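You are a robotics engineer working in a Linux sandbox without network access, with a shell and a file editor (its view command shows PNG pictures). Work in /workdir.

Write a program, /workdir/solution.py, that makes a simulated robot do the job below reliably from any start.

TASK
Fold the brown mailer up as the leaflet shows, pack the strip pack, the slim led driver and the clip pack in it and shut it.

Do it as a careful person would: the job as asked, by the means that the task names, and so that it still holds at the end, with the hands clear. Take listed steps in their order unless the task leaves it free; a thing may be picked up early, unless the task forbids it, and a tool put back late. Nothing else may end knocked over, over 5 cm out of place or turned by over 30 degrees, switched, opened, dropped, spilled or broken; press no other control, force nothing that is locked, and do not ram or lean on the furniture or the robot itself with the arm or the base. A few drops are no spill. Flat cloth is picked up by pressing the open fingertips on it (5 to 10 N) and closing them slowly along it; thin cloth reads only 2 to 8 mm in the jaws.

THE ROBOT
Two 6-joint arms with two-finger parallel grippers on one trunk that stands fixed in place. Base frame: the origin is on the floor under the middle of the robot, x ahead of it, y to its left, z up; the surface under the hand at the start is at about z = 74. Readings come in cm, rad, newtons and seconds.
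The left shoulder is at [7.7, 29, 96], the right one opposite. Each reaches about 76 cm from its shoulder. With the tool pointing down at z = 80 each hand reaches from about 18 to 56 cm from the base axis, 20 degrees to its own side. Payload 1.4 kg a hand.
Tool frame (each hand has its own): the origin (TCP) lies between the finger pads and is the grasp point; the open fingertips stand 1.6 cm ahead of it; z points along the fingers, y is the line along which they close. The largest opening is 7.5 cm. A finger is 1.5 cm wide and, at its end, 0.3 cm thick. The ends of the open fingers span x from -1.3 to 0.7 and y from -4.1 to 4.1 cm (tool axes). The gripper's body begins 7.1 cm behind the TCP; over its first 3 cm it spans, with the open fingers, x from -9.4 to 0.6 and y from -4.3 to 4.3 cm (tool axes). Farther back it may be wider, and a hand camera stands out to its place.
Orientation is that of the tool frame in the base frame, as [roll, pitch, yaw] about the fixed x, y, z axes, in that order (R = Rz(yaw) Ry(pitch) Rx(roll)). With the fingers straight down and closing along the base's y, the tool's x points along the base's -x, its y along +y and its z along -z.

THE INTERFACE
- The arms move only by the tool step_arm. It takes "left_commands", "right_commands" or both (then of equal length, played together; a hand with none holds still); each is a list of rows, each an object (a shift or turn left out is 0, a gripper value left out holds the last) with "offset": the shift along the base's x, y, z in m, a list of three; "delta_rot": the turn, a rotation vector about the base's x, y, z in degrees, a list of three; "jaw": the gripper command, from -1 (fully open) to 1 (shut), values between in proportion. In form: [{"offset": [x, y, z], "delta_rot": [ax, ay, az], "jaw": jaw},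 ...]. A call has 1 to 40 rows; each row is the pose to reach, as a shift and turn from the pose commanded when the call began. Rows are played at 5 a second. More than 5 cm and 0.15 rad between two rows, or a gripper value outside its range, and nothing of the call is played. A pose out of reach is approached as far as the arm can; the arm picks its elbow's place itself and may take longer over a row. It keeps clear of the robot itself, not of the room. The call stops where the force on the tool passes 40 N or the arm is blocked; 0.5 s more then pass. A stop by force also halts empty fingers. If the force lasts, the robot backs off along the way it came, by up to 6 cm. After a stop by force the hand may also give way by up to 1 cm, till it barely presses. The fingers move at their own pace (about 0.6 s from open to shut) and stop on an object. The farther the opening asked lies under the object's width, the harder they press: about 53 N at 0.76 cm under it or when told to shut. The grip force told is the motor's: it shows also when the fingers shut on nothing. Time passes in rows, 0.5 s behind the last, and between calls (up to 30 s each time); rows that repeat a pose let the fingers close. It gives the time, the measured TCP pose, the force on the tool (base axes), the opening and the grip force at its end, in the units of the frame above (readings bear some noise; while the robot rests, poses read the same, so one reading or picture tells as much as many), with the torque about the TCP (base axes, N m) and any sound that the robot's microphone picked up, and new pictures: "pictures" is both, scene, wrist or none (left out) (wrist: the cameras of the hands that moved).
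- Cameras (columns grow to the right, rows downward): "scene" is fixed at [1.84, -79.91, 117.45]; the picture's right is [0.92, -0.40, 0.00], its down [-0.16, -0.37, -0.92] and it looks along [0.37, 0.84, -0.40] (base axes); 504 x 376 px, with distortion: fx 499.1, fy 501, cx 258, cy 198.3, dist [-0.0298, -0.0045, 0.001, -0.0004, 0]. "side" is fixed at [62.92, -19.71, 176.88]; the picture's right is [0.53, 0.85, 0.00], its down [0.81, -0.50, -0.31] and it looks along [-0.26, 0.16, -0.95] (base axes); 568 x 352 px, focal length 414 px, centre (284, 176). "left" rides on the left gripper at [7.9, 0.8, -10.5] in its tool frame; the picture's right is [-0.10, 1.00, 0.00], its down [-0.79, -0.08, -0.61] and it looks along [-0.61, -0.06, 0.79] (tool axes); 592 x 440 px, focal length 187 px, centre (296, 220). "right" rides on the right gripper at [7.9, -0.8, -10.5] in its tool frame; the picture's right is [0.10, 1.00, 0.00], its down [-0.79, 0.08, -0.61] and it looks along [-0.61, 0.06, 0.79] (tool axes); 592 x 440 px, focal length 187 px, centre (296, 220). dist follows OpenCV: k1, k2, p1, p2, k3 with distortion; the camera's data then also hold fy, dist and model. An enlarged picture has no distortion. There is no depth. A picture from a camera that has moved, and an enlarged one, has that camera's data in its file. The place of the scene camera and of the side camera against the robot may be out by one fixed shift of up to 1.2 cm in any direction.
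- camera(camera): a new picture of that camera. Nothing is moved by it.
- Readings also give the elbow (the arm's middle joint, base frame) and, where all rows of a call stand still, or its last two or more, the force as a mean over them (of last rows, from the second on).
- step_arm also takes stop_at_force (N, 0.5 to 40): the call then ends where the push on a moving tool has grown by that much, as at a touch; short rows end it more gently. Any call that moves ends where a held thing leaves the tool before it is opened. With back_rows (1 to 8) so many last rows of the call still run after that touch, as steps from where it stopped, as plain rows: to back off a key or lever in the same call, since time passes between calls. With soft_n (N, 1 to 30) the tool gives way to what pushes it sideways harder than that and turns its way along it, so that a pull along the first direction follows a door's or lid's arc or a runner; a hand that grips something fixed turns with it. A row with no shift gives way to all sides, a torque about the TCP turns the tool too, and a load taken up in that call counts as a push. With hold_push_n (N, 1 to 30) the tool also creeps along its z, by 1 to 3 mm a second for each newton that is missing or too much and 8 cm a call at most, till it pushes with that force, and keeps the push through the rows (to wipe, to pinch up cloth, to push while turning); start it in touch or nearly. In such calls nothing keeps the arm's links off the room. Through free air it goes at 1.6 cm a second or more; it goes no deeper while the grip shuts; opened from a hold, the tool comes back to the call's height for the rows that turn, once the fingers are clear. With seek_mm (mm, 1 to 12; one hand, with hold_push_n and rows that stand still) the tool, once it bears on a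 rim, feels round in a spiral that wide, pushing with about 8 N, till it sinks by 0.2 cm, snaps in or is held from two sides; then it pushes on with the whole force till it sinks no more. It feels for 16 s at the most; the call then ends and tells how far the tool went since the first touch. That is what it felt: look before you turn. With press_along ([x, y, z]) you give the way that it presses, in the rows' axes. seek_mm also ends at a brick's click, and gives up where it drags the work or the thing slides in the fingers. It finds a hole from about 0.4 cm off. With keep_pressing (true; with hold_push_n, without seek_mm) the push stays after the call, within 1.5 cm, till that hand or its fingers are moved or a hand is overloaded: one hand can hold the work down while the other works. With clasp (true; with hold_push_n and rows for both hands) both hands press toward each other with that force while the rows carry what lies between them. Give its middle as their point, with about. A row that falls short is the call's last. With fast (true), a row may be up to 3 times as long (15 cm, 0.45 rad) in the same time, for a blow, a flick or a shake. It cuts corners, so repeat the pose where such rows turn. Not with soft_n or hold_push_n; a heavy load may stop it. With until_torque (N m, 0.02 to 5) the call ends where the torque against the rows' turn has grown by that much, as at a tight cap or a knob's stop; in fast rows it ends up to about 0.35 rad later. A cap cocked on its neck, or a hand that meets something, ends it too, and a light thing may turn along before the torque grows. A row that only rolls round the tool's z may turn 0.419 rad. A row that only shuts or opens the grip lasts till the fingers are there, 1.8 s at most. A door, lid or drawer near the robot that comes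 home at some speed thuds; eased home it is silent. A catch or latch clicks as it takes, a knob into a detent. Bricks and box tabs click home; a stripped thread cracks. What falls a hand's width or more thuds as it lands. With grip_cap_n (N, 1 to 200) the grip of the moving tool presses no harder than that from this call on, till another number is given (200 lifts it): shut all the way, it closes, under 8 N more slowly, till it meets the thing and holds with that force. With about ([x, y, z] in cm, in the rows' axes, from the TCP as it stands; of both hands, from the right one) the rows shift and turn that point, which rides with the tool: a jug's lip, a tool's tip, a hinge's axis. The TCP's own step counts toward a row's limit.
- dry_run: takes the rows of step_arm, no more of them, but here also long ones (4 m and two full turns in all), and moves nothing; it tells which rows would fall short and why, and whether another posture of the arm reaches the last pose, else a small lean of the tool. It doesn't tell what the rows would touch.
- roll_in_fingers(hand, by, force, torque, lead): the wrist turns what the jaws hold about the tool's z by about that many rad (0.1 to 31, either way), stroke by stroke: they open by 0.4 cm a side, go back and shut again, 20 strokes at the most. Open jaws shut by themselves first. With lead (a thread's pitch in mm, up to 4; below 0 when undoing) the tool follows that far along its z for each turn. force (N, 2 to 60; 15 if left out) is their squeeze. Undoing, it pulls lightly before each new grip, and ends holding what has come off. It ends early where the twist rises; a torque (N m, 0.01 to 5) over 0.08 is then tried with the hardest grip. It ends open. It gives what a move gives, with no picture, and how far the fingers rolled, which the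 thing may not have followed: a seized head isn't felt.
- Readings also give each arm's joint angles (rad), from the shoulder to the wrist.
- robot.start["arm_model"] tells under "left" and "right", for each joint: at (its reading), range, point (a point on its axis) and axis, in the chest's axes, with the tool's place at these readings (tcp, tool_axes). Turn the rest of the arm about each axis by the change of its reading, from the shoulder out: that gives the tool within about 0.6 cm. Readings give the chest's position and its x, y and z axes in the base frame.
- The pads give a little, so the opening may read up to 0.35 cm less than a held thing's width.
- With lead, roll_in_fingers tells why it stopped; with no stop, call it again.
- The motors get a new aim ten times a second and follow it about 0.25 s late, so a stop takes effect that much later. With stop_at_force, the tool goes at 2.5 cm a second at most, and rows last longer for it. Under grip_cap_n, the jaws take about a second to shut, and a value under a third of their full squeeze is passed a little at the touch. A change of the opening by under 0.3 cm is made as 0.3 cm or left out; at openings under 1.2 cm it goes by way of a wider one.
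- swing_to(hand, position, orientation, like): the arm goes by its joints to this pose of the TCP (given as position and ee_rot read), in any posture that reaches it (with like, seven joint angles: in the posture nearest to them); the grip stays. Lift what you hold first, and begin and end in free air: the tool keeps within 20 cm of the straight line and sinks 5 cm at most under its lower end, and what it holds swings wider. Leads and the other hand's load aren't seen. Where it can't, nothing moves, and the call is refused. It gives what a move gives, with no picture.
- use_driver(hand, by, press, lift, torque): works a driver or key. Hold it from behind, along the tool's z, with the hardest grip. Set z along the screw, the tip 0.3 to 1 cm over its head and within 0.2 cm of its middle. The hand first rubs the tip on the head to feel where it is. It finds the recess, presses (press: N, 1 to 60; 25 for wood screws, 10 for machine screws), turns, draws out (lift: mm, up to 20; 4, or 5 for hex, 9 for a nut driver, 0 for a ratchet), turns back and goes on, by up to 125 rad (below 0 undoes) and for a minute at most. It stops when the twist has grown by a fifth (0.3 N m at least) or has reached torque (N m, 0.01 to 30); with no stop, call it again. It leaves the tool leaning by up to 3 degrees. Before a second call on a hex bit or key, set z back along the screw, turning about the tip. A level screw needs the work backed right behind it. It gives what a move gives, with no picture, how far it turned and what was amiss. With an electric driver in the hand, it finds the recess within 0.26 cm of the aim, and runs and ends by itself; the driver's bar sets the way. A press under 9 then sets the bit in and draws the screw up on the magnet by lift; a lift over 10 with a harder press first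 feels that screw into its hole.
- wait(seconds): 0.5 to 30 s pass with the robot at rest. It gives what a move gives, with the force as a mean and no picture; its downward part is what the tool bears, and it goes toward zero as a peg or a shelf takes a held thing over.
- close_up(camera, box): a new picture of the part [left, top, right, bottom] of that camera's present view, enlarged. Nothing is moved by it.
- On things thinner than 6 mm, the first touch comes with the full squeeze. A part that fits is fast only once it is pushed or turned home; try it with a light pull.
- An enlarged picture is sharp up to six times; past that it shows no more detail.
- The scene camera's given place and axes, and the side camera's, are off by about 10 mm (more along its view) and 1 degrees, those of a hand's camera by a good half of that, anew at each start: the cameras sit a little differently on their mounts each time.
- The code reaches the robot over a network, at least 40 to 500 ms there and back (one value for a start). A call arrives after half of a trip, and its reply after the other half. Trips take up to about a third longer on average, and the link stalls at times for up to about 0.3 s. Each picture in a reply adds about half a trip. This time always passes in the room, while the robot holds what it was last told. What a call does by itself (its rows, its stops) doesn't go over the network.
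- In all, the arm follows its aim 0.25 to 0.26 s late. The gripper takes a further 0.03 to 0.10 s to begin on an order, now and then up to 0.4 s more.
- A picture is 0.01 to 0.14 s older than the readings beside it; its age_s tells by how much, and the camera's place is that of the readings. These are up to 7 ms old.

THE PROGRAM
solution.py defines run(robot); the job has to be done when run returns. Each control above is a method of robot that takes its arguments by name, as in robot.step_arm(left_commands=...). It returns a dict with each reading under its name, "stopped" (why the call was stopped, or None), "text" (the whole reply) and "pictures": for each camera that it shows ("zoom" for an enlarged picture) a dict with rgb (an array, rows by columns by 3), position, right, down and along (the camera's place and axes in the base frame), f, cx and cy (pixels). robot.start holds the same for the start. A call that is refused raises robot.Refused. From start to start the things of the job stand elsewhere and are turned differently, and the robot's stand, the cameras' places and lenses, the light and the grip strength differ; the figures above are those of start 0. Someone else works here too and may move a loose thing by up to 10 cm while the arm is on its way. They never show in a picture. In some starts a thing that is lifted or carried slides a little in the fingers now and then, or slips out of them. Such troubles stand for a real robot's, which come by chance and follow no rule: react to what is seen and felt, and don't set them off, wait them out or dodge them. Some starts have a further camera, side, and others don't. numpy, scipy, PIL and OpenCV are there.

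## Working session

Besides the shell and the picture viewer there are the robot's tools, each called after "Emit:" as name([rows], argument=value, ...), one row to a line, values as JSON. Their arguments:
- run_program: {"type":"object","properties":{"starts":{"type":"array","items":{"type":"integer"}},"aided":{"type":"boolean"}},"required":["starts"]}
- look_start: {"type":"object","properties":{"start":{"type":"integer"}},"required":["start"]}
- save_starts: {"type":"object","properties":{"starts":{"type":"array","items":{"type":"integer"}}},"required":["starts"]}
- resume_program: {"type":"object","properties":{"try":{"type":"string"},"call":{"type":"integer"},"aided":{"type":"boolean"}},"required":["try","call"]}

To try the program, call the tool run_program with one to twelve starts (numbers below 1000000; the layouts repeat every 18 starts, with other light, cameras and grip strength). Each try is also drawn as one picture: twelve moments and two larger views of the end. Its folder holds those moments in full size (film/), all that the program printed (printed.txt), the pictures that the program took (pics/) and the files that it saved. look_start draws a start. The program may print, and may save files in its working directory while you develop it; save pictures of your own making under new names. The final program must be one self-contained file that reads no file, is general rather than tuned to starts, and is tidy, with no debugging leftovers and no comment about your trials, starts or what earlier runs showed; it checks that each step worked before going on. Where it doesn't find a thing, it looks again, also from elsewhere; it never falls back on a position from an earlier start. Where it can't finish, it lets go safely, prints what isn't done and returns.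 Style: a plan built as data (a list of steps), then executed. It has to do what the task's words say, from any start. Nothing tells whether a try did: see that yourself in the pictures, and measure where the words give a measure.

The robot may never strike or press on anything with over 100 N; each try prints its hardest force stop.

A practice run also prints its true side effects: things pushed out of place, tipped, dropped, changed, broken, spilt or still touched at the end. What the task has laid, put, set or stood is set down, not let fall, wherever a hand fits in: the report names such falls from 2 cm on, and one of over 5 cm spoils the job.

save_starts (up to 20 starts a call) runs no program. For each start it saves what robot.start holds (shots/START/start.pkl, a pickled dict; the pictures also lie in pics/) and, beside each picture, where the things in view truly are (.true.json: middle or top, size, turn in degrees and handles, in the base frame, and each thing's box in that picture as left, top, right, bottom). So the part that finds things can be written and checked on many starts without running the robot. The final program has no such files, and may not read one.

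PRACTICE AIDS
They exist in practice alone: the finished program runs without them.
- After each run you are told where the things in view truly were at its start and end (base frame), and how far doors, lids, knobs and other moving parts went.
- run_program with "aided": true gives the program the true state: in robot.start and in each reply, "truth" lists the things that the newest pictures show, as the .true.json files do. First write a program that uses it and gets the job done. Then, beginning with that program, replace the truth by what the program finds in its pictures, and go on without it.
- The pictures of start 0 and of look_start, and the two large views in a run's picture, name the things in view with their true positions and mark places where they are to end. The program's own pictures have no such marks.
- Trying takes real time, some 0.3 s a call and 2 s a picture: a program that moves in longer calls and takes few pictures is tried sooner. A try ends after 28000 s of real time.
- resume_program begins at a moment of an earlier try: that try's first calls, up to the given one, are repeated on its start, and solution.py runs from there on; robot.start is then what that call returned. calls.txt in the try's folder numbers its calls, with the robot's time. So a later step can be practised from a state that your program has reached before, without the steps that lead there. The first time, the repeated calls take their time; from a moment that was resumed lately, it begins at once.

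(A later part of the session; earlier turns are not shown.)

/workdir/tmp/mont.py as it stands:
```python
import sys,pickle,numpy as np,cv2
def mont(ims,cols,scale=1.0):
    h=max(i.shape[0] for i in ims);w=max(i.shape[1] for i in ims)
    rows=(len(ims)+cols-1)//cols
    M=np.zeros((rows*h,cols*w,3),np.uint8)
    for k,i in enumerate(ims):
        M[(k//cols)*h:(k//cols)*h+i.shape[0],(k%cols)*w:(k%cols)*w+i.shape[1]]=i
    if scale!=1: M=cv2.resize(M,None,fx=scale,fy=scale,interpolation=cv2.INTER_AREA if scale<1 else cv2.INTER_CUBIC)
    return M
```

```bash
cd /workdir; ./L 240; cat > P <<'E'
#!/bin/bash
# montage of the newest run's pictures: P pattern cols scale
d=$(ls -dt /workdir/runs/*/ | head -1)
python3 -c "
import cv2,sys,glob,re
sys.path.insert(0,'/workdir/tmp')
from mont import mont
f=[x for x in sorted(glob.glob('$d/pics/*.png')) if re.search('${1:-zoom}',x.split('/')[-1]) and not x.split('/')[-1].startswith('000')][${4:-:}];print([x.split('/')[-1] for x in f])
cv2.imwrite('/workdir/tmp/a.png',mont([cv2.imread(x) for x in f],${2:-2},${3:-1}))"
E
chmod +x P; ./P zoom 2
```

```text
/workdir/runs/021_start2/
state off by [0.0, 0.02, 0.01, -0.02, 0.0, 0.0, 0.02]
resumed /workdir/states/58.3_47.03_16.77_79.75_39.37_-3.99_75.77.pkl
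under #26 t=64.9 left [9.38, 11.14, 2.91] lag [0.08, 0.07, 0.13] F [0.4, -0.2, 1.1] box [-0.1, -1.8, 0.4] -1.0 1 {'Lbe': 24}
grip #27 t=67.1 left [9.4, 11.04, 3.14] lag [0.1, -0.58, 0.89] F [-4.0, -0.5, 4.8] box [-0.2, -2.0, 0.2] -1.0 0 {'Lbe': 40}
0.19 58.3
wall 15 #29 t=68.8 left [8.31, 10.97, 3.76] lag [-0.32, -0.64, 0.7] F [1.7, 1.6, 3.1] box [-0.2, -2.2, 0.1] 1.0 0 {'Lbe': 41, 'back': 12}
wall 30 #30 t=70.1 left [7.25, 11.01, 4.28] lag [-0.54, -0.6, 0.61] F [2.0, 2.0, 3.1] box [-0.1, -2.2, 0.1] 1.0 0 {'Lbe': 40, 'back': 27}
wall 45 #31 t=71.4 left [6.2, 10.96, 4.54] lag [-0.6, -0.65, 0.5] F [1.0, 0.9, 1.5] box [0.0, -2.3, 0.1] 1.0 0 {'Lbe': 40, 'back': 42}
wall 55 #32 t=72.6 left [5.52, 10.96, 4.51] lag [-0.59, -0.65, 0.37] F [-0.3, 0.9, 5.0] box [0.2, -2.3, 0.1] 2.0 0 {'Lbe': 40, 'back': 52}
SAVED held call 33 t 73.8
open #36 t=76.2 left [6.04, 11.48, 4.14] lag [-0.07, -0.14, 0.0] F [-0.4, 0.3, 0.6] box [-1.2, -3.1, 1.3] 6.0 11 {'Lbe': 20, 'back': 16}
away #37 t=77.6 left [3.34, 15.16, 6.07] lag [0.12, 0.01, -0.1] F [2.5, -1.1, -3.0] box [-1.1, -3.1, 1.8] 6.0 16 {'Lbe': 20}
SAVED released call 40 t 79.5
['049_zoom.png', '053_zoom.png']
```

View /workdir/tmp/a.png

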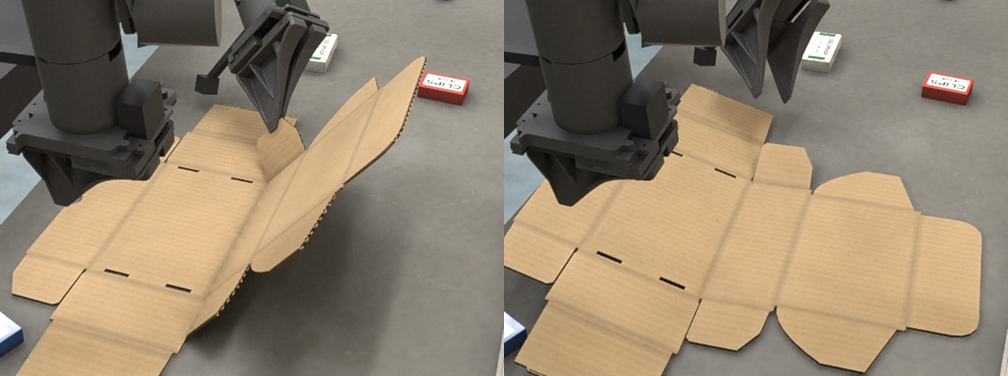

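```bash
cd /workdir; ls; ls dev; cat dev/rig.py; cat solution.py
```

```text
L
P
dev
pics
runs
shots
solution.py
start0
states
tmp
__pycache__
calib.py
card.py
kin.py
mot.py
rig.py
"""development rig: calibrated motion in the true frame, logging to a file, saved states"""
import os,pickle,numpy as np
from mot import *
from calib import *
import builtins
def log(*a):
    with open('log.txt','a') as f: builtins.print(*a,file=f)
import mot; mot.print=log
END=np.array([0.08,0,1.6])   # middle of the shut fingers' end
def tool(p,z,x,at=END):
    R=frame(z,x);return pose(np.asarray(p,float)-R@np.asarray(at,float),R)
def lean(az,tilt):
    """pointing direction: tilt degrees from straight down, toward azimuth az"""
    a,t=np.radians([az,tilt]);return np.array([np.sin(t)*np.cos(a),np.sin(t)*np.sin(a),-np.cos(t)])
def hz(az): return np.array([np.cos(np.radians(az)),np.sin(np.radians(az)),0])
class Rig(Bot):
    def __init__(s,robot):
        super().__init__(robot)
        s.resumed=s.r['clock']>0
        num=lambda k:np.array([float(a) for a in k.split('_')])
        if s.resumed:
            key='/workdir/states/'+min(os.listdir('/workdir/states'),key=lambda f:np.abs(num(f[:-4])-num(s.key())).sum())
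            log('state off by',fmt(num(os.path.basename(key)[:-4])-num(s.key())))
            s.__dict__.update(pickle.load(open(key,'rb')));log('resumed',key)
    def key(s): return '_'.join(str(v) for v in [s.r['clock'],*s.r['left_position'],*s.r['right_position']])
    def save(s,tag):
        s.call('wait',seconds=.5)
        os.makedirs('/workdir/states',exist_ok=True)
        pickle.dump({k:v for k,v in s.__dict__.items() if k not in('robot','r','resumed')},open('/workdir/states/%s.pkl'%s.key(),'wb'))
        log('SAVED',tag,'call',s.n,'t',s.r['clock'])
    def calibrate(s):
        s.B=base_from(s.truth);c=s.B[:3,3];s.start=None
        s.cal={h:ArmCal(h,inv(s.at(h))@View(s.r['pictures'][h]).T) for h in SIDE};views=[];tips=[]
        poses=[(0,14,14,0,10,0),(6,12,7,-50,35,60),(-2,17,5,-80,40,-50),(8,10,12,-20,25,-60),(2,13,6,-10,5,60),(10,17,9,-60,45,10),(0,10,4,-40,20,-10)]
        s.move(**{h:pose([c[0],SIDE[h]*16,92],DOWN) for h in SIDE})
        for k,(u,v,z,az,tilt,roll) in enumerate(poses):
            way={h:pose([c[0]+u,c[1]*.5+g*v,74+z+2],rot(np.cross([0,0,-1],hz(g*az))*np.radians(tilt))@rot([0,0,g*np.radians(roll)])@DOWN) for h,g in SIDE.items()}
            r=s.move(**way,hold=2,step=4,turn=.145,opts={'pictures':'wrist'})
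            for h in SIDE:
                v=View(r['pictures'][h]);cal=s.cal[h];q=ik(h,v.T@inv(cal.X0))
                C,n,med,H,_=fit_flat(v,s.B,cal.true_q(q)@cal.X,reach=(40,30,20,12,8,6,4,3,3))
                if n>120 and med<.35: views.append((h,q,inv(s.B)@C,weight(H)))
                t=find_tips(v,v.T@inv(cal.X),r[h+'_width']) if k>2 else None
                if t is not None: tips.append((h,r[h+'_width'],(t-v.c)/v.f))
                log('cal',h,n,round(med,2),None if t is None else fmt(t,1))
            res,_=solve(s.cal,views,tips,s.B,True)
        log('residuals',fmt(np.linalg.norm(res,axis=1),1))
        for h in SIDE: log(h,fmt(s.cal[h].x[:3]),fmt(np.degrees(s.cal[h].x[3:12])),fmt(s.cal[h].x[12:15]))
    def go(s,step=2.5,turn=.12,jaw=None,hold=0,opts={},**way):
        """like move, but the poses are true ones in the frame of the mailer's base (z from the table)"""
        W=s.W();way={h:([w] if np.ndim(w)==2 else list(w)) for h,w in way.items()}
        return s.move(step,turn,jaw,hold,opts,**{h:[s.cal[h].told(W@T) for T in w] for h,w in way.items()})
    def W(s): return s.B@pose([0,0,-TH/2])
    def now(s,h): return inv(s.W())@s.cal[h].true(s.at(h))
    def aim(s,h): return inv(s.W())@s.cal[h].true(s.cmd[h])
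    def tell(s,tag,*hands):
        out=[tag,f"#{s.n} t={s.r['clock']}"]
        for h in hands:
            p=apply(s.now(h),END);out+=[h,fmt(p),'lag',fmt(p-apply(s.aim(h),END)),'F',fmt(s.W()[:3,:3].T@s.r.get(h+'_mean force',s.r[h+'_force']),1)]
        m=s.last.get('brown mailer')
        if m: out+=['box',fmt(apply(inv(s.W()),m['centre']),1),round(m['yaw']+90-np.degrees(np.arctan2(s.B[1,0],s.B[0,0])),0),m['tilt']]
        log(*out,{short(k):round(v) for k,v in s.angles().items() if abs(v)>=1.5})
def short(n): return n.replace('left ','L').replace('right ','R').replace(' wall','').replace('front ear','fe').replace('back ear','be').replace('wall top','top').replace('lid wing','wing').replace(' flap','')
def shifted(T,d): return pose(T[:3,3]+d,T[:3,:3])
def jawof(w): return 1-2*w/7.5
def lower(p,z,x,w):
    """pose that puts the leading edge of the lower finger at p"""
    s=-np.sign(frame(z,x)[2,1]);return tool(p,z,x,at=[.08,s*w/2,1.6])
def turned(T,p,axis,deg): return hinge(p,np.array(axis,float)*np.radians(deg))@T
UP=np.array([0,0,1.])
def pry(b,h,P,az,R,tilt,N,top,x=180,w=2.,name=None,verbose=False):
    """friction lift; P: point of the hinge, az: outward direction, R: reach of the panel"""
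    e=hz(az);z=lean(az+180,tilt);t=np.cross(np.cross(z,UP),z);t=unit(t)
    F=lambda p:lower(p,z,hz(x),w);P=np.array([*P,.135])
    def at(th,N):
        d=e*np.cos(np.radians(th))+UP*np.sin(np.radians(th));f=-N*d
        return P+R*d+z*(f@z)/18+t*(f@t)/3.5
    b.go(**{h:[F(P+(R+2)*e+5*UP)]},jaw={h:jawof(w)},step=4)
    b.go(**{h:[F(P+(R+.8)*e+.7*UP),F(P+(R+.8)*e-.2*UP)]},step=1.5)
    b.go(**{h:[F(P+(R-.3)*e-.15*UP),F(at(-6,N))]},step=.3);b.tell('push',h)
    if verbose:
        for th in range(0,top+1,5): b.go(**{h:F(at(th,N))},step=.3);b.tell('  %d'%th,h)
    else: b.go(**{h:[F(at(th,N)) for th in range(0,top+1,5)]},step=.3);b.tell('top',h)
    b.go(**{h:[F(at(top,0)),F(at(top-8,0)+1.5*e)]},step=.5);b.tell('off')
def locate(b):
    """base pose from the truth"""
    T=b.last;ref={'front wall':(-5.9,0),'back wall':(5.9,0),'left outer wall':(0,9.84),'right outer wall':(0,-9.84)}
    m=T.get('brown mailer')
    if m is None: log('no truth');return
    A=[(0,0)];Q=[m['centre'][:2]]
    for k,p in ref.items():
        if 'brown mailer '+k in T: A.append(p);Q.append(T['brown mailer '+k]['pivot'][:2])
    A=np.array(A)@[1,1j];Q=np.array(Q)@[1,1j];z=np.sum((Q-Q.mean())*np.conj(A-A.mean()))+20*np.exp(1j*np.radians(m['yaw']+90))
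    a=np.angle(z);c=Q.mean()-A.mean()*np.exp(1j*a);b.B=pose([c.real,c.imag,74+TH/2],rot([0,0,a]));log('box at',fmt(b.B[:2,3]),round(np.degrees(a),1))
def drag(b,x,y,az,pts,depth=.35):
    goal=inv(b.W())@pose([x,y,74],rot([0,0,np.radians(az)]));Wi=inv(b.W())[:3,:3]
    R=lambda h,p:tool(p,Wi@lean(90*-SIDE[h],5),Wi@hz(180))
    b.go(**{h:R(h,[*p,4]) for h,p in pts.items()},jaw={'left':1,'right':1},step=4)
    b.go(**{h:R(h,[*p,TH-depth]) for h,p in pts.items()},step=1,hold=1);b.tell('press','left','right')
    way={h:[apply(blend(np.eye(4),goal,t),[*p,TH-depth]) for t in (.25,.5,.75,1)] for h,p in pts.items()}
    b.go(**{h:[R(h,p) for p in w] for h,w in way.items()},step=1,hold=1);b.tell('dragged','left','right')
    lag={h:(way[h][-1]-apply(b.now(h),END))*[1,1,0] for h in pts}
    b.go(**{h:R(h,w[-1]+lag[h]) for h,w in way.items()},step=.5,hold=1);b.tell('made up','left','right')
    at={h:apply(b.now(h),END) for h in pts}
    b.go(**{h:[R(h,[*p[:2],TH-depth]),R(h,[*p[:2],1]),R(h,[*p[:2],6])] for h,p in at.items()},step=1.5);locate(b)
def hold(b,h,u,v,az=None,tilt=8,depth=1.4,x=180):
    az=-80*SIDE[h] if az is None else az
    H=lambda z:tool([u,v,z],lean(az,tilt),hz(x))
    b.go(**{h:[H(8),H(1)]},jaw={h:1},step=3);b.go(**{h:H(-depth)},step=1);b.tell('hold',h)
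def rise(b,h,d=8):
    T=b.now(h);b.go(**{h:[shifted(T,[0,0,.5]),shifted(T,[0,0,d])]},step=3)
def pry(b,h,P,az,R,top,x=180,N=9,w=2.,tilt=50):
    """friction lift; P: point of the hinge, az: outward direction, R: reach of the panel"""
    e=hz(az);P=np.array([*P,.135])
    def at(th,N,r=R):
        z=lean(az+180,tilt-max(0,th-20));t=unit(np.cross(np.cross(z,UP),z))
        d=e*np.cos(np.radians(th))+UP*np.sin(np.radians(th));f=-N*d
        return lower(P+r*d+z*(f@z)/15+t*(f@t)/3.5,z,hz(x),w)
    F=lambda p:lower(p,lean(az+180,tilt),hz(x),w)
    b.go(**{h:[F(P+(R+2)*e+5*UP)]},jaw={h:jawof(w)},step=4)
    b.go(**{h:[F(P+(R+.8)*e+.7*UP),F(P+(R+.8)*e-.2*UP)]},step=1.5)
    b.go(**{h:[F(P+(R-.3)*e-.15*UP),at(-6,N)]},step=.3);b.tell('push',h)
    b.go(**{h:[at(th,N) for th in range(0,top+1,5)]},step=.4);b.tell('top',h)
    b.go(**{h:[at(top-15,0),at(top-20,0,R+1.5)]},step=.5);b.tell('off')
def arc(P,az,th,r,off=0):
    """point on a panel hinged at P that lay toward az; off is toward its outer face"""
    e=hz(az);a=np.radians(th);return np.array([*P,.135])+r*(e*np.cos(a)+UP*np.sin(a))+off*(e*np.sin(a)-UP*np.cos(a))
import sys;sys.path.insert(0,'/workdir/dev')
from rig import *
def run(robot):
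    b=Rig(robot)
    rise(b,'right',10);b.go(right=tool([-2,-20,14],lean(80,8),hz(180)),step=4)
    P=(9.3,9.49);z=lean(-90,45);x=hz(180)
    L=lambda th,r:lower(arc(P,90,th,r,.14),z,x,2)
    b.go(left=[L(20,7.5),L(6,6.8),L(7,4.8),L(25,4.6),L(43,4.4),L(43,3)],step=1);b.tell('under','left')
    G=tool(arc(P,90,45,3),z,x)
    b.go(left=G,jaw={'left':1},hold=4,step=.3);b.tell('grip','left');log(b.r['left_width'],b.r['left_grasp_force'])
    b.cam('left')
    for a in (15,30,45,55):
        b.go(left=turned(G,[5.9,0,.135],[0,-1,0],a),step=1);b.tell('wall %d'%a,'left')
    b.save('held')
    zoom_on(b,'scene',apply(b.W(),[8,0,5]),50)
    T=b.aim('left');b.go(left=T,jaw={'left':jawof(4)},hold=3);b.tell('open','left')
    b.go(left=shifted(T,-5*T[:3,2]));b.tell('away','left')
    zoom_on(b,'scene',apply(b.W(),[8,0,5]),50)
    b.save('released')
```

```bash
cd /workdir; cat dev/mot.py dev/kin.py dev/card.py
```

```text
import numpy as np, pickle
from kin import *
def read_pose(r,h): return pose(r[h+'_position'],Ro.from_euler('xyz',r[h+'_ee_rot']).as_matrix())
def read_q(r,h): return np.array(r[h+'_joint angles'])[[0,1,3,4,5,6]]
def blend(A,B,t): return pose(A[:3,3]+t*(B[:3,3]-A[:3,3]),rot(t*rotvec(B[:3,:3]@A[:3,:3].T))@A[:3,:3])
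def fmt(a,n=2): return np.round(np.asarray(a,float),n).tolist()
class Bot:
    def __init__(s,robot):
        s.robot=robot;s.r=robot.start;s.n=0
        s.cmd={h:read_pose(s.r,h) for h in SIDE};s.truth={};s.note(s.r);s.log=[]
    def note(s,r):
        for t in r.get('truth',[]): s.truth[t['name']]=t
        s.last={t['name']:t for t in r.get('truth',[])}
    def at(s,h): return read_pose(s.r,h)
    def call(s,name,**k):
        r=getattr(s.robot,name)(**k);s.n+=name!='dry_run' or 1;s.note(r)
        if 'left_position' in r:
            s.r=r
            odd=[l for l in r['text'].split('\n') if not l.startswith(('clock','left_','right_','chest','left joints','right joints'))]
            if odd: print('  note #%d:'%s.n,odd)
        return r
    def rows(s,paths,jaw=None,**k):
        """paths: hand -> list of poses, one per row"""
        n=len(next(iter(paths.values())));i=0;s.short=False
        while i<n:
            a={}
            for h,P in paths.items():
                C=s.cmd[h];rows=[]
                for T in P[i:i+40]:
                    d={'offset':((T[:3,3]-C[:3,3])/100).tolist(),'delta_rot':np.degrees(rotvec(T[:3,:3]@C[:3,:3].T)).tolist()}
                    if jaw and h in jaw: d['jaw']=jaw[h]
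                    rows.append(d)
                a[h+'_commands']=rows
            r=s.call('step_arm',**a,**k)
            if r['stopped'] or 'out of reach' in r['text']:
                print('  stopped:',r['stopped']);s.short=True
                for h in paths: s.cmd[h]=s.at(h)
                return r
            for h,P in paths.items(): s.cmd[h]=P[min(i+40,n)-1]
            with open('trace.pkl','ab') as f: pickle.dump((s.n,dict(s.cmd),{k:v for k,v in r.items() if k not in('pictures','text')}),f)
            i+=40
        return r
    def move(s,step=2.5,turn=0.12,jaw=None,hold=0,opts={},**way):
        """way: hand -> pose or list of poses (same count for both hands)"""
        way={h:([w] if np.ndim(w)==2 else list(w)) for h,w in way.items()}
        paths={h:[] for h in way};cur={h:s.cmd[h] for h in way}
        for i in range(len(next(iter(way.values())))):
            n=1
            for h in way:
                A,B=cur[h],way[h][i]
                n=max(n,int(np.ceil(np.linalg.norm(B[:3,3]-A[:3,3])/step-1e-6)),int(np.ceil(np.linalg.norm(rotvec(B[:3,:3]@A[:3,:3].T))/turn-1e-6)))
            for h in way:
                paths[h]+=[blend(cur[h],way[h][i],(k+1)/n) for k in range(n)];cur[h]=way[h][i]
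        for h in way:
            paths[h]+=[paths[h][-1]]*hold
            m=min(margin(h,T) for T in paths[h])
            if m<0: print('  !! out of range',h,round(m,2),fmt(paths[h][-1][:3,3]))
        return s.rows(paths,jaw,**opts)
    def dry(s,h,T):
        C=s.cmd[h]
        t=s.robot.dry_run(**{h+'_commands':[{'offset':((T[:3,3]-C[:3,3])/100).tolist(),'delta_rot':np.degrees(rotvec(T[:3,:3]@C[:3,:3].T)).tolist()}]})['text'];s.n+=1
        return t
    def cam(s,c):
        return s.call('camera',camera=c)['pictures'][c]
    def zoom(s,c,box):
        return s.call('close_up',camera=c,box=[int(b) for b in box])['pictures']['zoom']
    def show(s,tag,h):
        T=s.at(h);C=s.cmd[h]
        print(tag,f"#{s.n} t={s.r['clock']}",h,'p',fmt(T[:3,3]),'err',fmt(T[:3,3]-C[:3,3]),fmt(np.degrees(rotvec(T[:3,:3]@C[:3,:3].T)),1),'F',s.r.get(h+'_mean force',s.r[h+'_force']),'w',s.r[h+'_width'],s.r.get('sound',''))
    def angles(s):
        return {n.replace('brown mailer ',''):t['now'] for n,t in s.last.items() if 'now' in t}
def project(c,P):
    d=np.asarray(P,float)-c['position'];z=d@c['along']
    return np.stack([c['cx']+c['f']*(d@c['right'])/z,c['cy']+c.get('fy',c['f'])*(d@c['down'])/z],-1)
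def zoom_on(b,cam,P,size):
    c=b.robot.start["pictures"][cam] if cam in b.robot.start["pictures"] and cam not in SIDE else b.cam(cam)
    H,W=c['rgb'].shape[:2];x,y=project(c,P);w=max(c['f']*size/np.linalg.norm(np.asarray(P)-c['position']),W/6.);h=w*H/W
    w=min(w,W);h=min(h,H)
    x=np.clip(x,w/2,W-w/2);y=np.clip(y,h/2,H-h/2)
    return b.zoom(cam,[x-w/2,y-h/2,x+w/2,y+h/2])
DOWN=frame([0,0,-1],[-1,0,0])
import numpy as np
from scipy.spatial.transform import Rotation as Ro
SIDE={'left':1,'right':-1}
LO=np.array([-2.583,-1.535,0.035,-1.535,0.035,-2.059]);HI=np.array([3.019,2.059,3.054,1.535,3.106,2.059])
def rot(v):
    v=np.asarray(v,float);a=np.sqrt(v@v)
    if a<1e-12: return np.eye(3)
    x,y,z=v/a;K=np.array([[0,-z,y],[z,0,-x],[-y,x,0]])
    return np.eye(3)+np.sin(a)*K+(1-np.cos(a))*K@K
def rotvec(R): return Ro.from_matrix(R).as_rotvec()
def pose(p=(0,0,0),R=None):
    T=np.eye(4);T[:3,3]=p
    if R is not None:T[:3,:3]=R
    return T
def inv(T):
    R=T[:3,:3].T;return pose(-R@T[:3,3],R)
def hinge(p,v):
    R=rot(v);p=np.asarray(p,float);return pose(p-R@p,R)
def apply(T,P): return np.asarray(P,float)@T[:3,:3].T+T[:3,3]
def unit(v): v=np.asarray(v,float);return v/np.linalg.norm(v)
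def chain(hand):
    s=SIDE[hand];y=30.*s
    P=np.array([[6,y,92],[8,y,96],[8,y,122.4],[32.5,y,128.4],[39.9,y,128.4],[43.43,y,128.4]])
    A=np.array([[0,0,-s],[0,1,0],[0,1,0],[0,1,0],[0,0,s],[-s,0,0]],float)
    return P,A,pose([56.53,y,124.0],np.array([[0,0,1],[0,1,0],[-1,0,0.]]))
Q0=np.array([0,0,np.pi/2,0,np.pi/2,0])
def fk(hand,q,full=False):
    P,A,E=chain(hand);T=np.eye(4);ps=[];ax=[]
    for j in range(6):
        ps.append(apply(T,P[j]));ax.append(T[:3,:3]@A[j])
        T=T@hinge(P[j],A[j]*(q[j]-Q0[j]))
    return (T@E,np.array(ps),np.array(ax)) if full else T@E
def ik(hand,T):
    """joint angles (may lie outside the ranges), or None when too far"""
    s=SIDE[hand];x,z=T[:3,0],T[:3,2]
    W=T[:3,3]-16.63*z-4.4*x-[6,30*s,96]
    az=np.arctan2(W[1],W[0]);e=np.array([np.cos(az),np.sin(az),0]);n=np.array([-e[1],e[0],0])
    yaw=np.arcsin(np.clip(z@n,-1,1));pitch=np.arctan2(-z[2],z@e)
    if pitch<-1.5: pitch+=2*np.pi
    r=W@e-2-7.4*np.cos(pitch);h=W[2]+7.4*np.sin(pitch)
    L1,L2=26.4,np.hypot(24.5,6);d=np.hypot(r,h)
    if d>=L1+L2-1e-6 or d<3: return None
    q2=np.arctan2(r,h)-np.arccos((L1**2+d*d-L2**2)/(2*L1*d))
    bend=np.pi-np.arccos((L1**2+L2**2-d*d)/(2*L1*L2))
    q3=bend+np.arctan2(6,24.5)
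    q4=pitch-q2-(q3-np.pi/2)
    x0=-np.sin(pitch)*e-np.cos(pitch)*np.array([0,0,1.])
    roll=np.arctan2(np.cross(x0,x)@z,x0@x)
    return np.array([-s*az,q2,q3,q4,np.pi/2+s*yaw,-s*roll])
def margin(hand,T):
    q=ik(hand,T)
    return -9 if q is None else float(np.min(np.minimum(q-LO,HI-q)))
def frame(z,x):
    z=unit(z);x=np.asarray(x,float);x=unit(x-(x@z)*z)
    return np.stack([x,np.cross(z,x),z],1)
if __name__=='__main__':
    rng=np.random.default_rng(0)
    for h in SIDE:
        e=0
        for i in range(300):
            q=rng.uniform([-1,-.5,.6,-1.4,.3,-2],[1,1.2,2.2,1.4,2.8,2]);T=fk(h,q);q2=ik(h,T)
            if np.abs(q2-q).max()>1e-6: e+=1
        print(e)
    print(fk('left',[0.54227, 0.27786, 1.61879, 1.24058, 1.56591, 0.53809]))
import numpy as np, cv2
from kin import *
TH=0.27
def _mirror(poly,su,sv): return [(su*u,sv*v) for u,v in poly]
def _both(half): return half+[(u,-v) for u,v in half[::-1]]
def build():
    """name -> (parent, hinge point, hinge axis, outline) in the flat blank's frame"""
    P={'base':(None,None,None,[(5.9,9.84),(-5.9,9.84),(-5.9,-9.84),(5.9,-9.84)])}
    P['front']=('base',(-5.9,0),(0,1),_both([(-11.6,0.01),(-11.73,.5),(-12.1,.9),(-12.65,1.05),(-12.65,9.6),(-5.9,9.6)]))
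    P['back']=('base',(5.9,0),(0,-1),_both([(12.7,9.6),(5.9,9.6)]))
    P['lid']=('back',(12.66,0),(0,-1),_both([(24.2,8.8),(12.66,8.8)]))
    P['tuck']=('lid',(24.15,0),(0,-1),_both([(30.3,6.1),(30.13,6.95),(29.65,7.65),(28.95,8.13),(28.1,8.3),(24.15,8.3)]))
    ear=[(6.3,9.49),(6.3,14.7),(6.65,15.05),(10.9,15.05),(12.25,12.6),(12.45,9.49)]
    wing=[(13.05,8.7),(13.15,9.7),(13.55,10.7),(14.2,11.65),(15.15,12.65),(16.4,13.6),(17.9,14.55),(21.55,14.55),(23.55,8.7)]
    for h,s in SIDE.items():
        P[h+' front ear']=('front',(0,s*9.49),(s,0),_mirror(ear,-1,s))
        P[h+' back ear']=('back',(0,s*9.49),(s,0),_mirror(ear,1,s))
        P[h+' wing']=('lid',(0,s*8.7),(s,0),_mirror(wing,1,s))
        P[h+' outer']=('base',(0,s*9.84),(s,0),_mirror([(6.08,9.84),(6.08,16.62),(-6.08,16.62),(-6.08,9.84)],1,s))
        P[h+' top']=(h+' outer',(0,s*16.53),(s,0),_mirror([(5.68,16.53),(5.66,17.21),(-5.66,17.21),(-5.68,16.53)],1,s))
        P[h+' inner']=(h+' top',(0,s*17.21),(s,0),_mirror([(5.66,17.21),(5.33,23.83),(-5.33,23.83),(-5.66,17.21)],1,s))
    return P
PANELS=build();NAMES=list(PANELS);IDX={n:i for i,n in enumerate(NAMES)}
SLOTS=[[(a*1.92,s*9.02),(a*4.36,s*9.02),(a*4.36,s*9.46),(a*1.92,s*9.46)] for a in(1,-1) for s in(1,-1)]
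def frames(B,ang):
    """pose of every panel; B is the base's (mid-plane), ang in degrees by name"""
    F={}
    for n,(par,p,a,_) in PANELS.items():
        F[n]=B if par is None else F[par]@hinge([*p,0],np.array([*a,0.])*np.radians(ang.get(n,0)))
    return F
def inside(poly,uv):
    poly=np.asarray(poly);a=poly[:,None];b=np.roll(poly,-1,0)[:,None];x,y=uv[None,:,0],uv[None,:,1]
    cross=(a[...,1]>y)!=(b[...,1]>y)
    with np.errstate(all='ignore'): xs=a[...,0]+(y-a[...,1])*(b[...,0]-a[...,0])/(b[...,1]-a[...,1])
    return (cross&(x<xs)).sum(0)%2==1
def samples(gap=0.5):
    """points on the outlines: panel, place, outward normal, and whether the edge is a cut (1) or a crease (0)"""
    out=[]
    def walk(i,poly,sign):
        poly=np.array(poly,float);area=np.sum(poly[:,0]*np.roll(poly[:,1],-1)-poly[:,1]*np.roll(poly[:,0],-1))
        for a,b in zip(poly,np.roll(poly,-1,0)):
            L=np.linalg.norm(b-a);t=(b-a)/L;nrm=sign*np.sign(area)*np.array([t[1],-t[0]]);k=int(round(L/gap))
            for j in range(k): out.append([i,*(a+(b-a)*(j+.5)/k),*nrm,1 if sign>0 else 2])
    for n in NAMES: walk(IDX[n],PANELS[n][3],1)
    for s in SLOTS: walk(0,s,-1)
    S=np.array(out);probe=S[:,1:3]+0.06*S[:,3:5]
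    for n in NAMES:
        S[inside(PANELS[n][3],probe)&(S[:,0]!=IDX[n])&(S[:,5]==1),5]=0
    return S
S=samples()
class View:
    def __init__(s,pic):
        s.rgb=pic['rgb'];s.T=pose(pic['position'],np.stack([pic['right'],pic['down'],pic['along']],1))
        u,_,v=np.linalg.svd(s.T[:3,:3]);s.T[:3,:3]=u@v
        s.f=np.array([pic['f'],pic.get('fy',pic['f'])]);s.c=np.array([pic['cx'],pic['cy']])-.5;s.dist=np.array(pic.get('dist',np.zeros(5)),float)
        im=s.rgb.astype(np.float32);s.lum=im.mean(2)
        s.warm=im[...,0]-im[...,2];s.hue=s.warm/(s.lum+8)
    def pix(s,P,T=None):
        d=apply(inv(s.T if T is None else T),P);z=np.maximum(d[...,2:],.5);x=d[...,:2]/z
        if s.dist.any():
            k1,k2,p1,p2,_=s.dist;r=np.minimum((x*x).sum(-1,keepdims=True),2);a,b=x[...,:1],x[...,1:]
            x=x*(1+k1*r+k2*r*r)+np.concatenate([2*p1*a*b+p2*(r+2*a*a),p1*(r+2*b*b)+2*p2*a*b],-1)
        return x*s.f+s.c
    def get(s,im,px):
        px=px.astype(np.float32);sh=px.shape[:-1];px=px.reshape(-1,sh[-1],2) if len(sh)>1 else px[None]
        return cv2.remap(im,px[...,0],px[...,1],cv2.INTER_LINEAR,borderValue=np.nan).reshape(sh)
def twist(x): return pose(x[:3],rot(x[3:6]))
def fit_flat(v,B,T,reach=(25,16,10,6,4,3,3),dbg=False):
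    """true camera pose from the flat blank's outline"""
    E=S[S[:,5]>0];gapedge=(np.abs(np.abs(E[:,1])-6.2)<.25)&(np.abs(E[:,2])<15.1)&(np.abs(E[:,2])>9.4)&(E[:,5]==1)
    E=E[~gapedge]
    P=apply(B,np.c_[E[:,1:3],np.full(len(E),TH/2)]);Tn=np.c_[-E[:,4],E[:,3],0*E[:,0]]@B[:3,:3].T;Nn=np.c_[E[:,3:5],0*E[:,0]]@B[:3,:3].T
    x=np.zeros(6);prior=1/np.array([2,2,2,.1,.1,.1])
    for R in reach:
        C=T@twist(x);p=v.pix(P,C);t=v.pix(P+.05*Tn,C)-p;t/=np.linalg.norm(t,axis=1,keepdims=True)+1e-9
        n=np.c_[t[:,1],-t[:,0]];o=((v.pix(P+.05*Nn,C)-p)*n).sum(1);n*=np.sign(o)[:,None]
        k=np.arange(-R-3,R+3.01,.5);q=p[:,None]+k[None,:,None]*n[:,None]
        w=v.get(v.warm,q);l=v.get(v.lum,q);h=v.get(v.hue,q)
        g=w[:,4:-8]-w[:,8:-4];kk=k[6:-6]
        ok=(h[:,:-12]>.33)&(h[:,12:]<h[:,:-12]-.17)&(l[:,12:]>.33*l[:,:-12])
        slot=E[:,5]==2;ok[slot]=(h[slot,:-12]>.33)&(R<=4)&(np.abs(o[slot,None])*20*.44>3)
        g=np.where(ok&np.isfinite(g),g,0);sc=g*np.exp(-.5*(kk/R)**2);j=np.clip(sc.argmax(1),1,len(kk)-2);i=np.arange(len(j))
        a,b,c=g[i,j-1],g[i,j],g[i,j+1];d=kk[j]+.5*np.clip(.5*(a-c)/np.minimum(a-2*b+c,-1e-6),-.5,.5)
        use=(b>12)&(apply(inv(C),P)[:,2]>2)
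        tgt=(p*n).sum(1)+d;Pu,nu,tu=P[use],n[use],tgt[use]
        f=lambda y:(v.pix(Pu,T@twist(y))*nu).sum(1)-tu
        for it in range(3):
            r=f(x);J=np.stack([(f(x+1e-5*e)-r)/1e-5 for e in np.eye(6)],1);W=1/(1+(r/(R/5))**2)/(R/3)**2
            H=J.T@(J*W[:,None])+np.diag(prior**2);x=x-np.linalg.solve(H,J.T@(W*r)+prior**2*x)
    r=f(x);return T@twist(x),int((np.abs(r)<1).sum()),float(np.median(np.abs(r))),H,(np.nonzero(use)[0],r,E)
def draw(v,F,T=None,scale=1):
    im=cv2.resize(v.rgb[...,::-1],None,fx=scale,fy=scale,interpolation=cv2.INTER_CUBIC).copy()
    for n in NAMES:
        E=S[S[:,0]==IDX[n]];P=apply(F[n],np.c_[E[:,1:3],np.full(len(E),TH/2)])
        for (x,y),z in zip((v.pix(P,T)+.5)*scale-.5,apply(inv(v.T if T is None else T),P)[:,2]):
            if z>1 and abs(x)<5000 and abs(y)<5000: cv2.circle(im,(int(round(x)),int(round(y))),1,(255,0,0),-1)
    return im
def true_base(s):
    import json,glob
    T={}
    for f in glob.glob(f'/workdir/shots/{s%18}/pics/*.true.json'):
        for t in json.load(open(f))['things']: T[t['name']]=t
    return base_from(T)
def base_from(T):
    ref={'front wall':(-5.9,0),'back wall':(5.9,0),'lid':(12.66,0)}
    for h,s in SIDE.items(): ref.update({h+' outer wall':(0,s*9.84),h+' wall top':(0,s*16.53),h+' inner wall':(0,s*17.21),h+' front ear':(-9.32,s*9.49),h+' back ear':(9.32,s*9.49)})
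    A=[(0,0)];Q=[T['brown mailer']['centre'][:2]]
    for k,p in ref.items():
        if 'brown mailer '+k in T: A.append(p);Q.append(T['brown mailer '+k]['pivot'][:2])
    A=np.array(A)@[1,1j];Q=np.array(Q)@[1,1j];a=np.angle(np.sum((Q-Q.mean())*np.conj(A-A.mean())));c=Q.mean()-A.mean()*np.exp(1j*a)
    return pose([c.real,c.imag,74+TH/2],rot([0,0,a]))
```

```bash
cd /workdir; cat dev/calib.py; cat L P; ls tries 2>/dev/null | tail -30; ls start0/pics
```

```text
import numpy as np, cv2
from kin import *
from card import *
from scipy.optimize import least_squares
TIP=np.array([0.42,0.16,1.6])   # the corner of a fingertip that the hand's camera sees foremost
def find_tips(v,T,width):
    """pixels of the two fingertips' ends; T is the tool pose that goes with the view"""
    out=[];K=4
    for s in (-1,1):
        y=s*(width/2+TIP[1]);p=v.pix(apply(T,[TIP[0],y,TIP[2]]));back=v.pix(apply(T,[TIP[0],y+s*.2,TIP[2]-2.5]))
        L=np.linalg.norm(back-p);d=(back-p)/L;n=np.array([-d[1],d[0]]);R=1.1*L
        a=np.arange(-R,1.6*R,1/K*L/25);c=np.arange(-R,R,1/K*L/25)
        px=p+a[:,None,None]*d+c[None,:,None]*n;im=v.get(v.lum,px)
        if not np.isfinite(im).all(): return None
        dark=np.percentile(im[-len(a)//6:],8);light=np.median(im[:len(a)//3])
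        if light<1.6*dark+10: return None
        _,lab=cv2.connectedComponents((im<(dark+light)/2).astype(np.uint8));k=np.bincount(lab[-1][lab[-1]>0]).argmax()
        ys,xs=np.nonzero(lab==k);top=ys.min()
        if top==0: return None
        out.append(p+a[top]*d+c[xs[(ys>top+K)&(ys<top+3*K)]].mean()*n)
    return np.array(out)
class ArmCal:
    SIG=np.r_[[1.5,1.,.6],[.012]*3,[.015]*3,[.06]*3,[.6,.6,.9],[.012]*3]
    def __init__(s,hand,X0): s.hand=hand;s.X0=X0;s.set(np.zeros(18))
    def set(s,x):
        s.x=x;o=pose([6,30*SIDE[s.hand],92]);s.base=o@twist(x[:6])@inv(o);s.dq=x[6:12];s.X=s.X0@twist(x[12:18])
    def true_q(s,q): return s.base@fk(s.hand,q+s.dq)
    def true(s,T): return s.true_q(ik(s.hand,T))
    def joints(s,T):
        q=ik(s.hand,inv(s.base)@T);return None if q is None else q-s.dq
    def margin(s,T):
        q=s.joints(T);return -9 if q is None else float(np.min(np.minimum(q-LO,HI-q)))
    def told(s,T): return fk(s.hand,s.joints(T))
def solve(cals,views,tips,B,fixB=False):
    """views: (hand, q, camera pose in the blank's frame, weight matrix); tips: (hand, width, directions)"""
    hs=list(cals);N=18*len(hs)
    def res(x,parts=False):
        Bx=B@twist([x[N],x[N+1],0,0,0,x[N+2]]);r=[]
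        for i,h in enumerate(hs): cals[h].set(x[18*i:18*i+18])
        for h,q,C,L in views:
            e=inv(Bx@C)@cals[h].true_q(q)@cals[h].X;r.append(L@np.r_[e[:3,3],rotvec(e[:3,:3])])
        if parts: return np.array(r),Bx
        r=[a/(1+a@a/40)**.25 for a in r]
        for h,w,d in tips:
            P=apply(inv(cals[h].X),[[TIP[0],s*(w/2+TIP[1]),TIP[2]] for s in(-1,1)]);r.append((P[:,:2]/P[:,2:]-d).ravel()/.0015)
        return np.concatenate(r+[x[18*i:18*i+18]/ArmCal.SIG for i in range(len(hs))]+[x[N:]/(1e-3 if fixB else 10)])
    x=least_squares(res,np.r_[np.concatenate([cals[h].x for h in hs]),0,0,0],max_nfev=8).x
    return res(x,True)
def weight(H):
    """whitening of a view's pose error: the fit's own doubt plus that of the arm"""
    cov=np.linalg.inv(H)+np.diag([.05**2]*3+[.003**2]*3)
    return np.linalg.cholesky(np.linalg.inv(cov)).T
#!/bin/bash
# show the log of the newest run(s)
d=$(ls -dt /workdir/runs/*/ | head -1); echo $d; cat $d/log.txt | cut -c1-${1:-260}
#!/bin/bash
# montage of the newest run's pictures: P pattern cols scale
d=$(ls -dt /workdir/runs/*/ | head -1)
python3 -c "
import cv2,sys,glob,re
sys.path.insert(0,'/workdir/tmp')
from mont import mont
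f=[x for x in sorted(glob.glob('$d/pics/*.png')) if re.search('${1:-zoom}',x.split('/')[-1]) and not x.split('/')[-1].startswith('000')][${4:-:}];print([x.split('/')[-1] for x in f])
cv2.imwrite('/workdir/tmp/a.png',mont([cv2.imread(x) for x in f],${2:-2},${3:-1}))"
000_left.json
000_left.png
000_right.json
000_right.png
000_scene.json
000_scene.png
000_side.json
000_side.png
```

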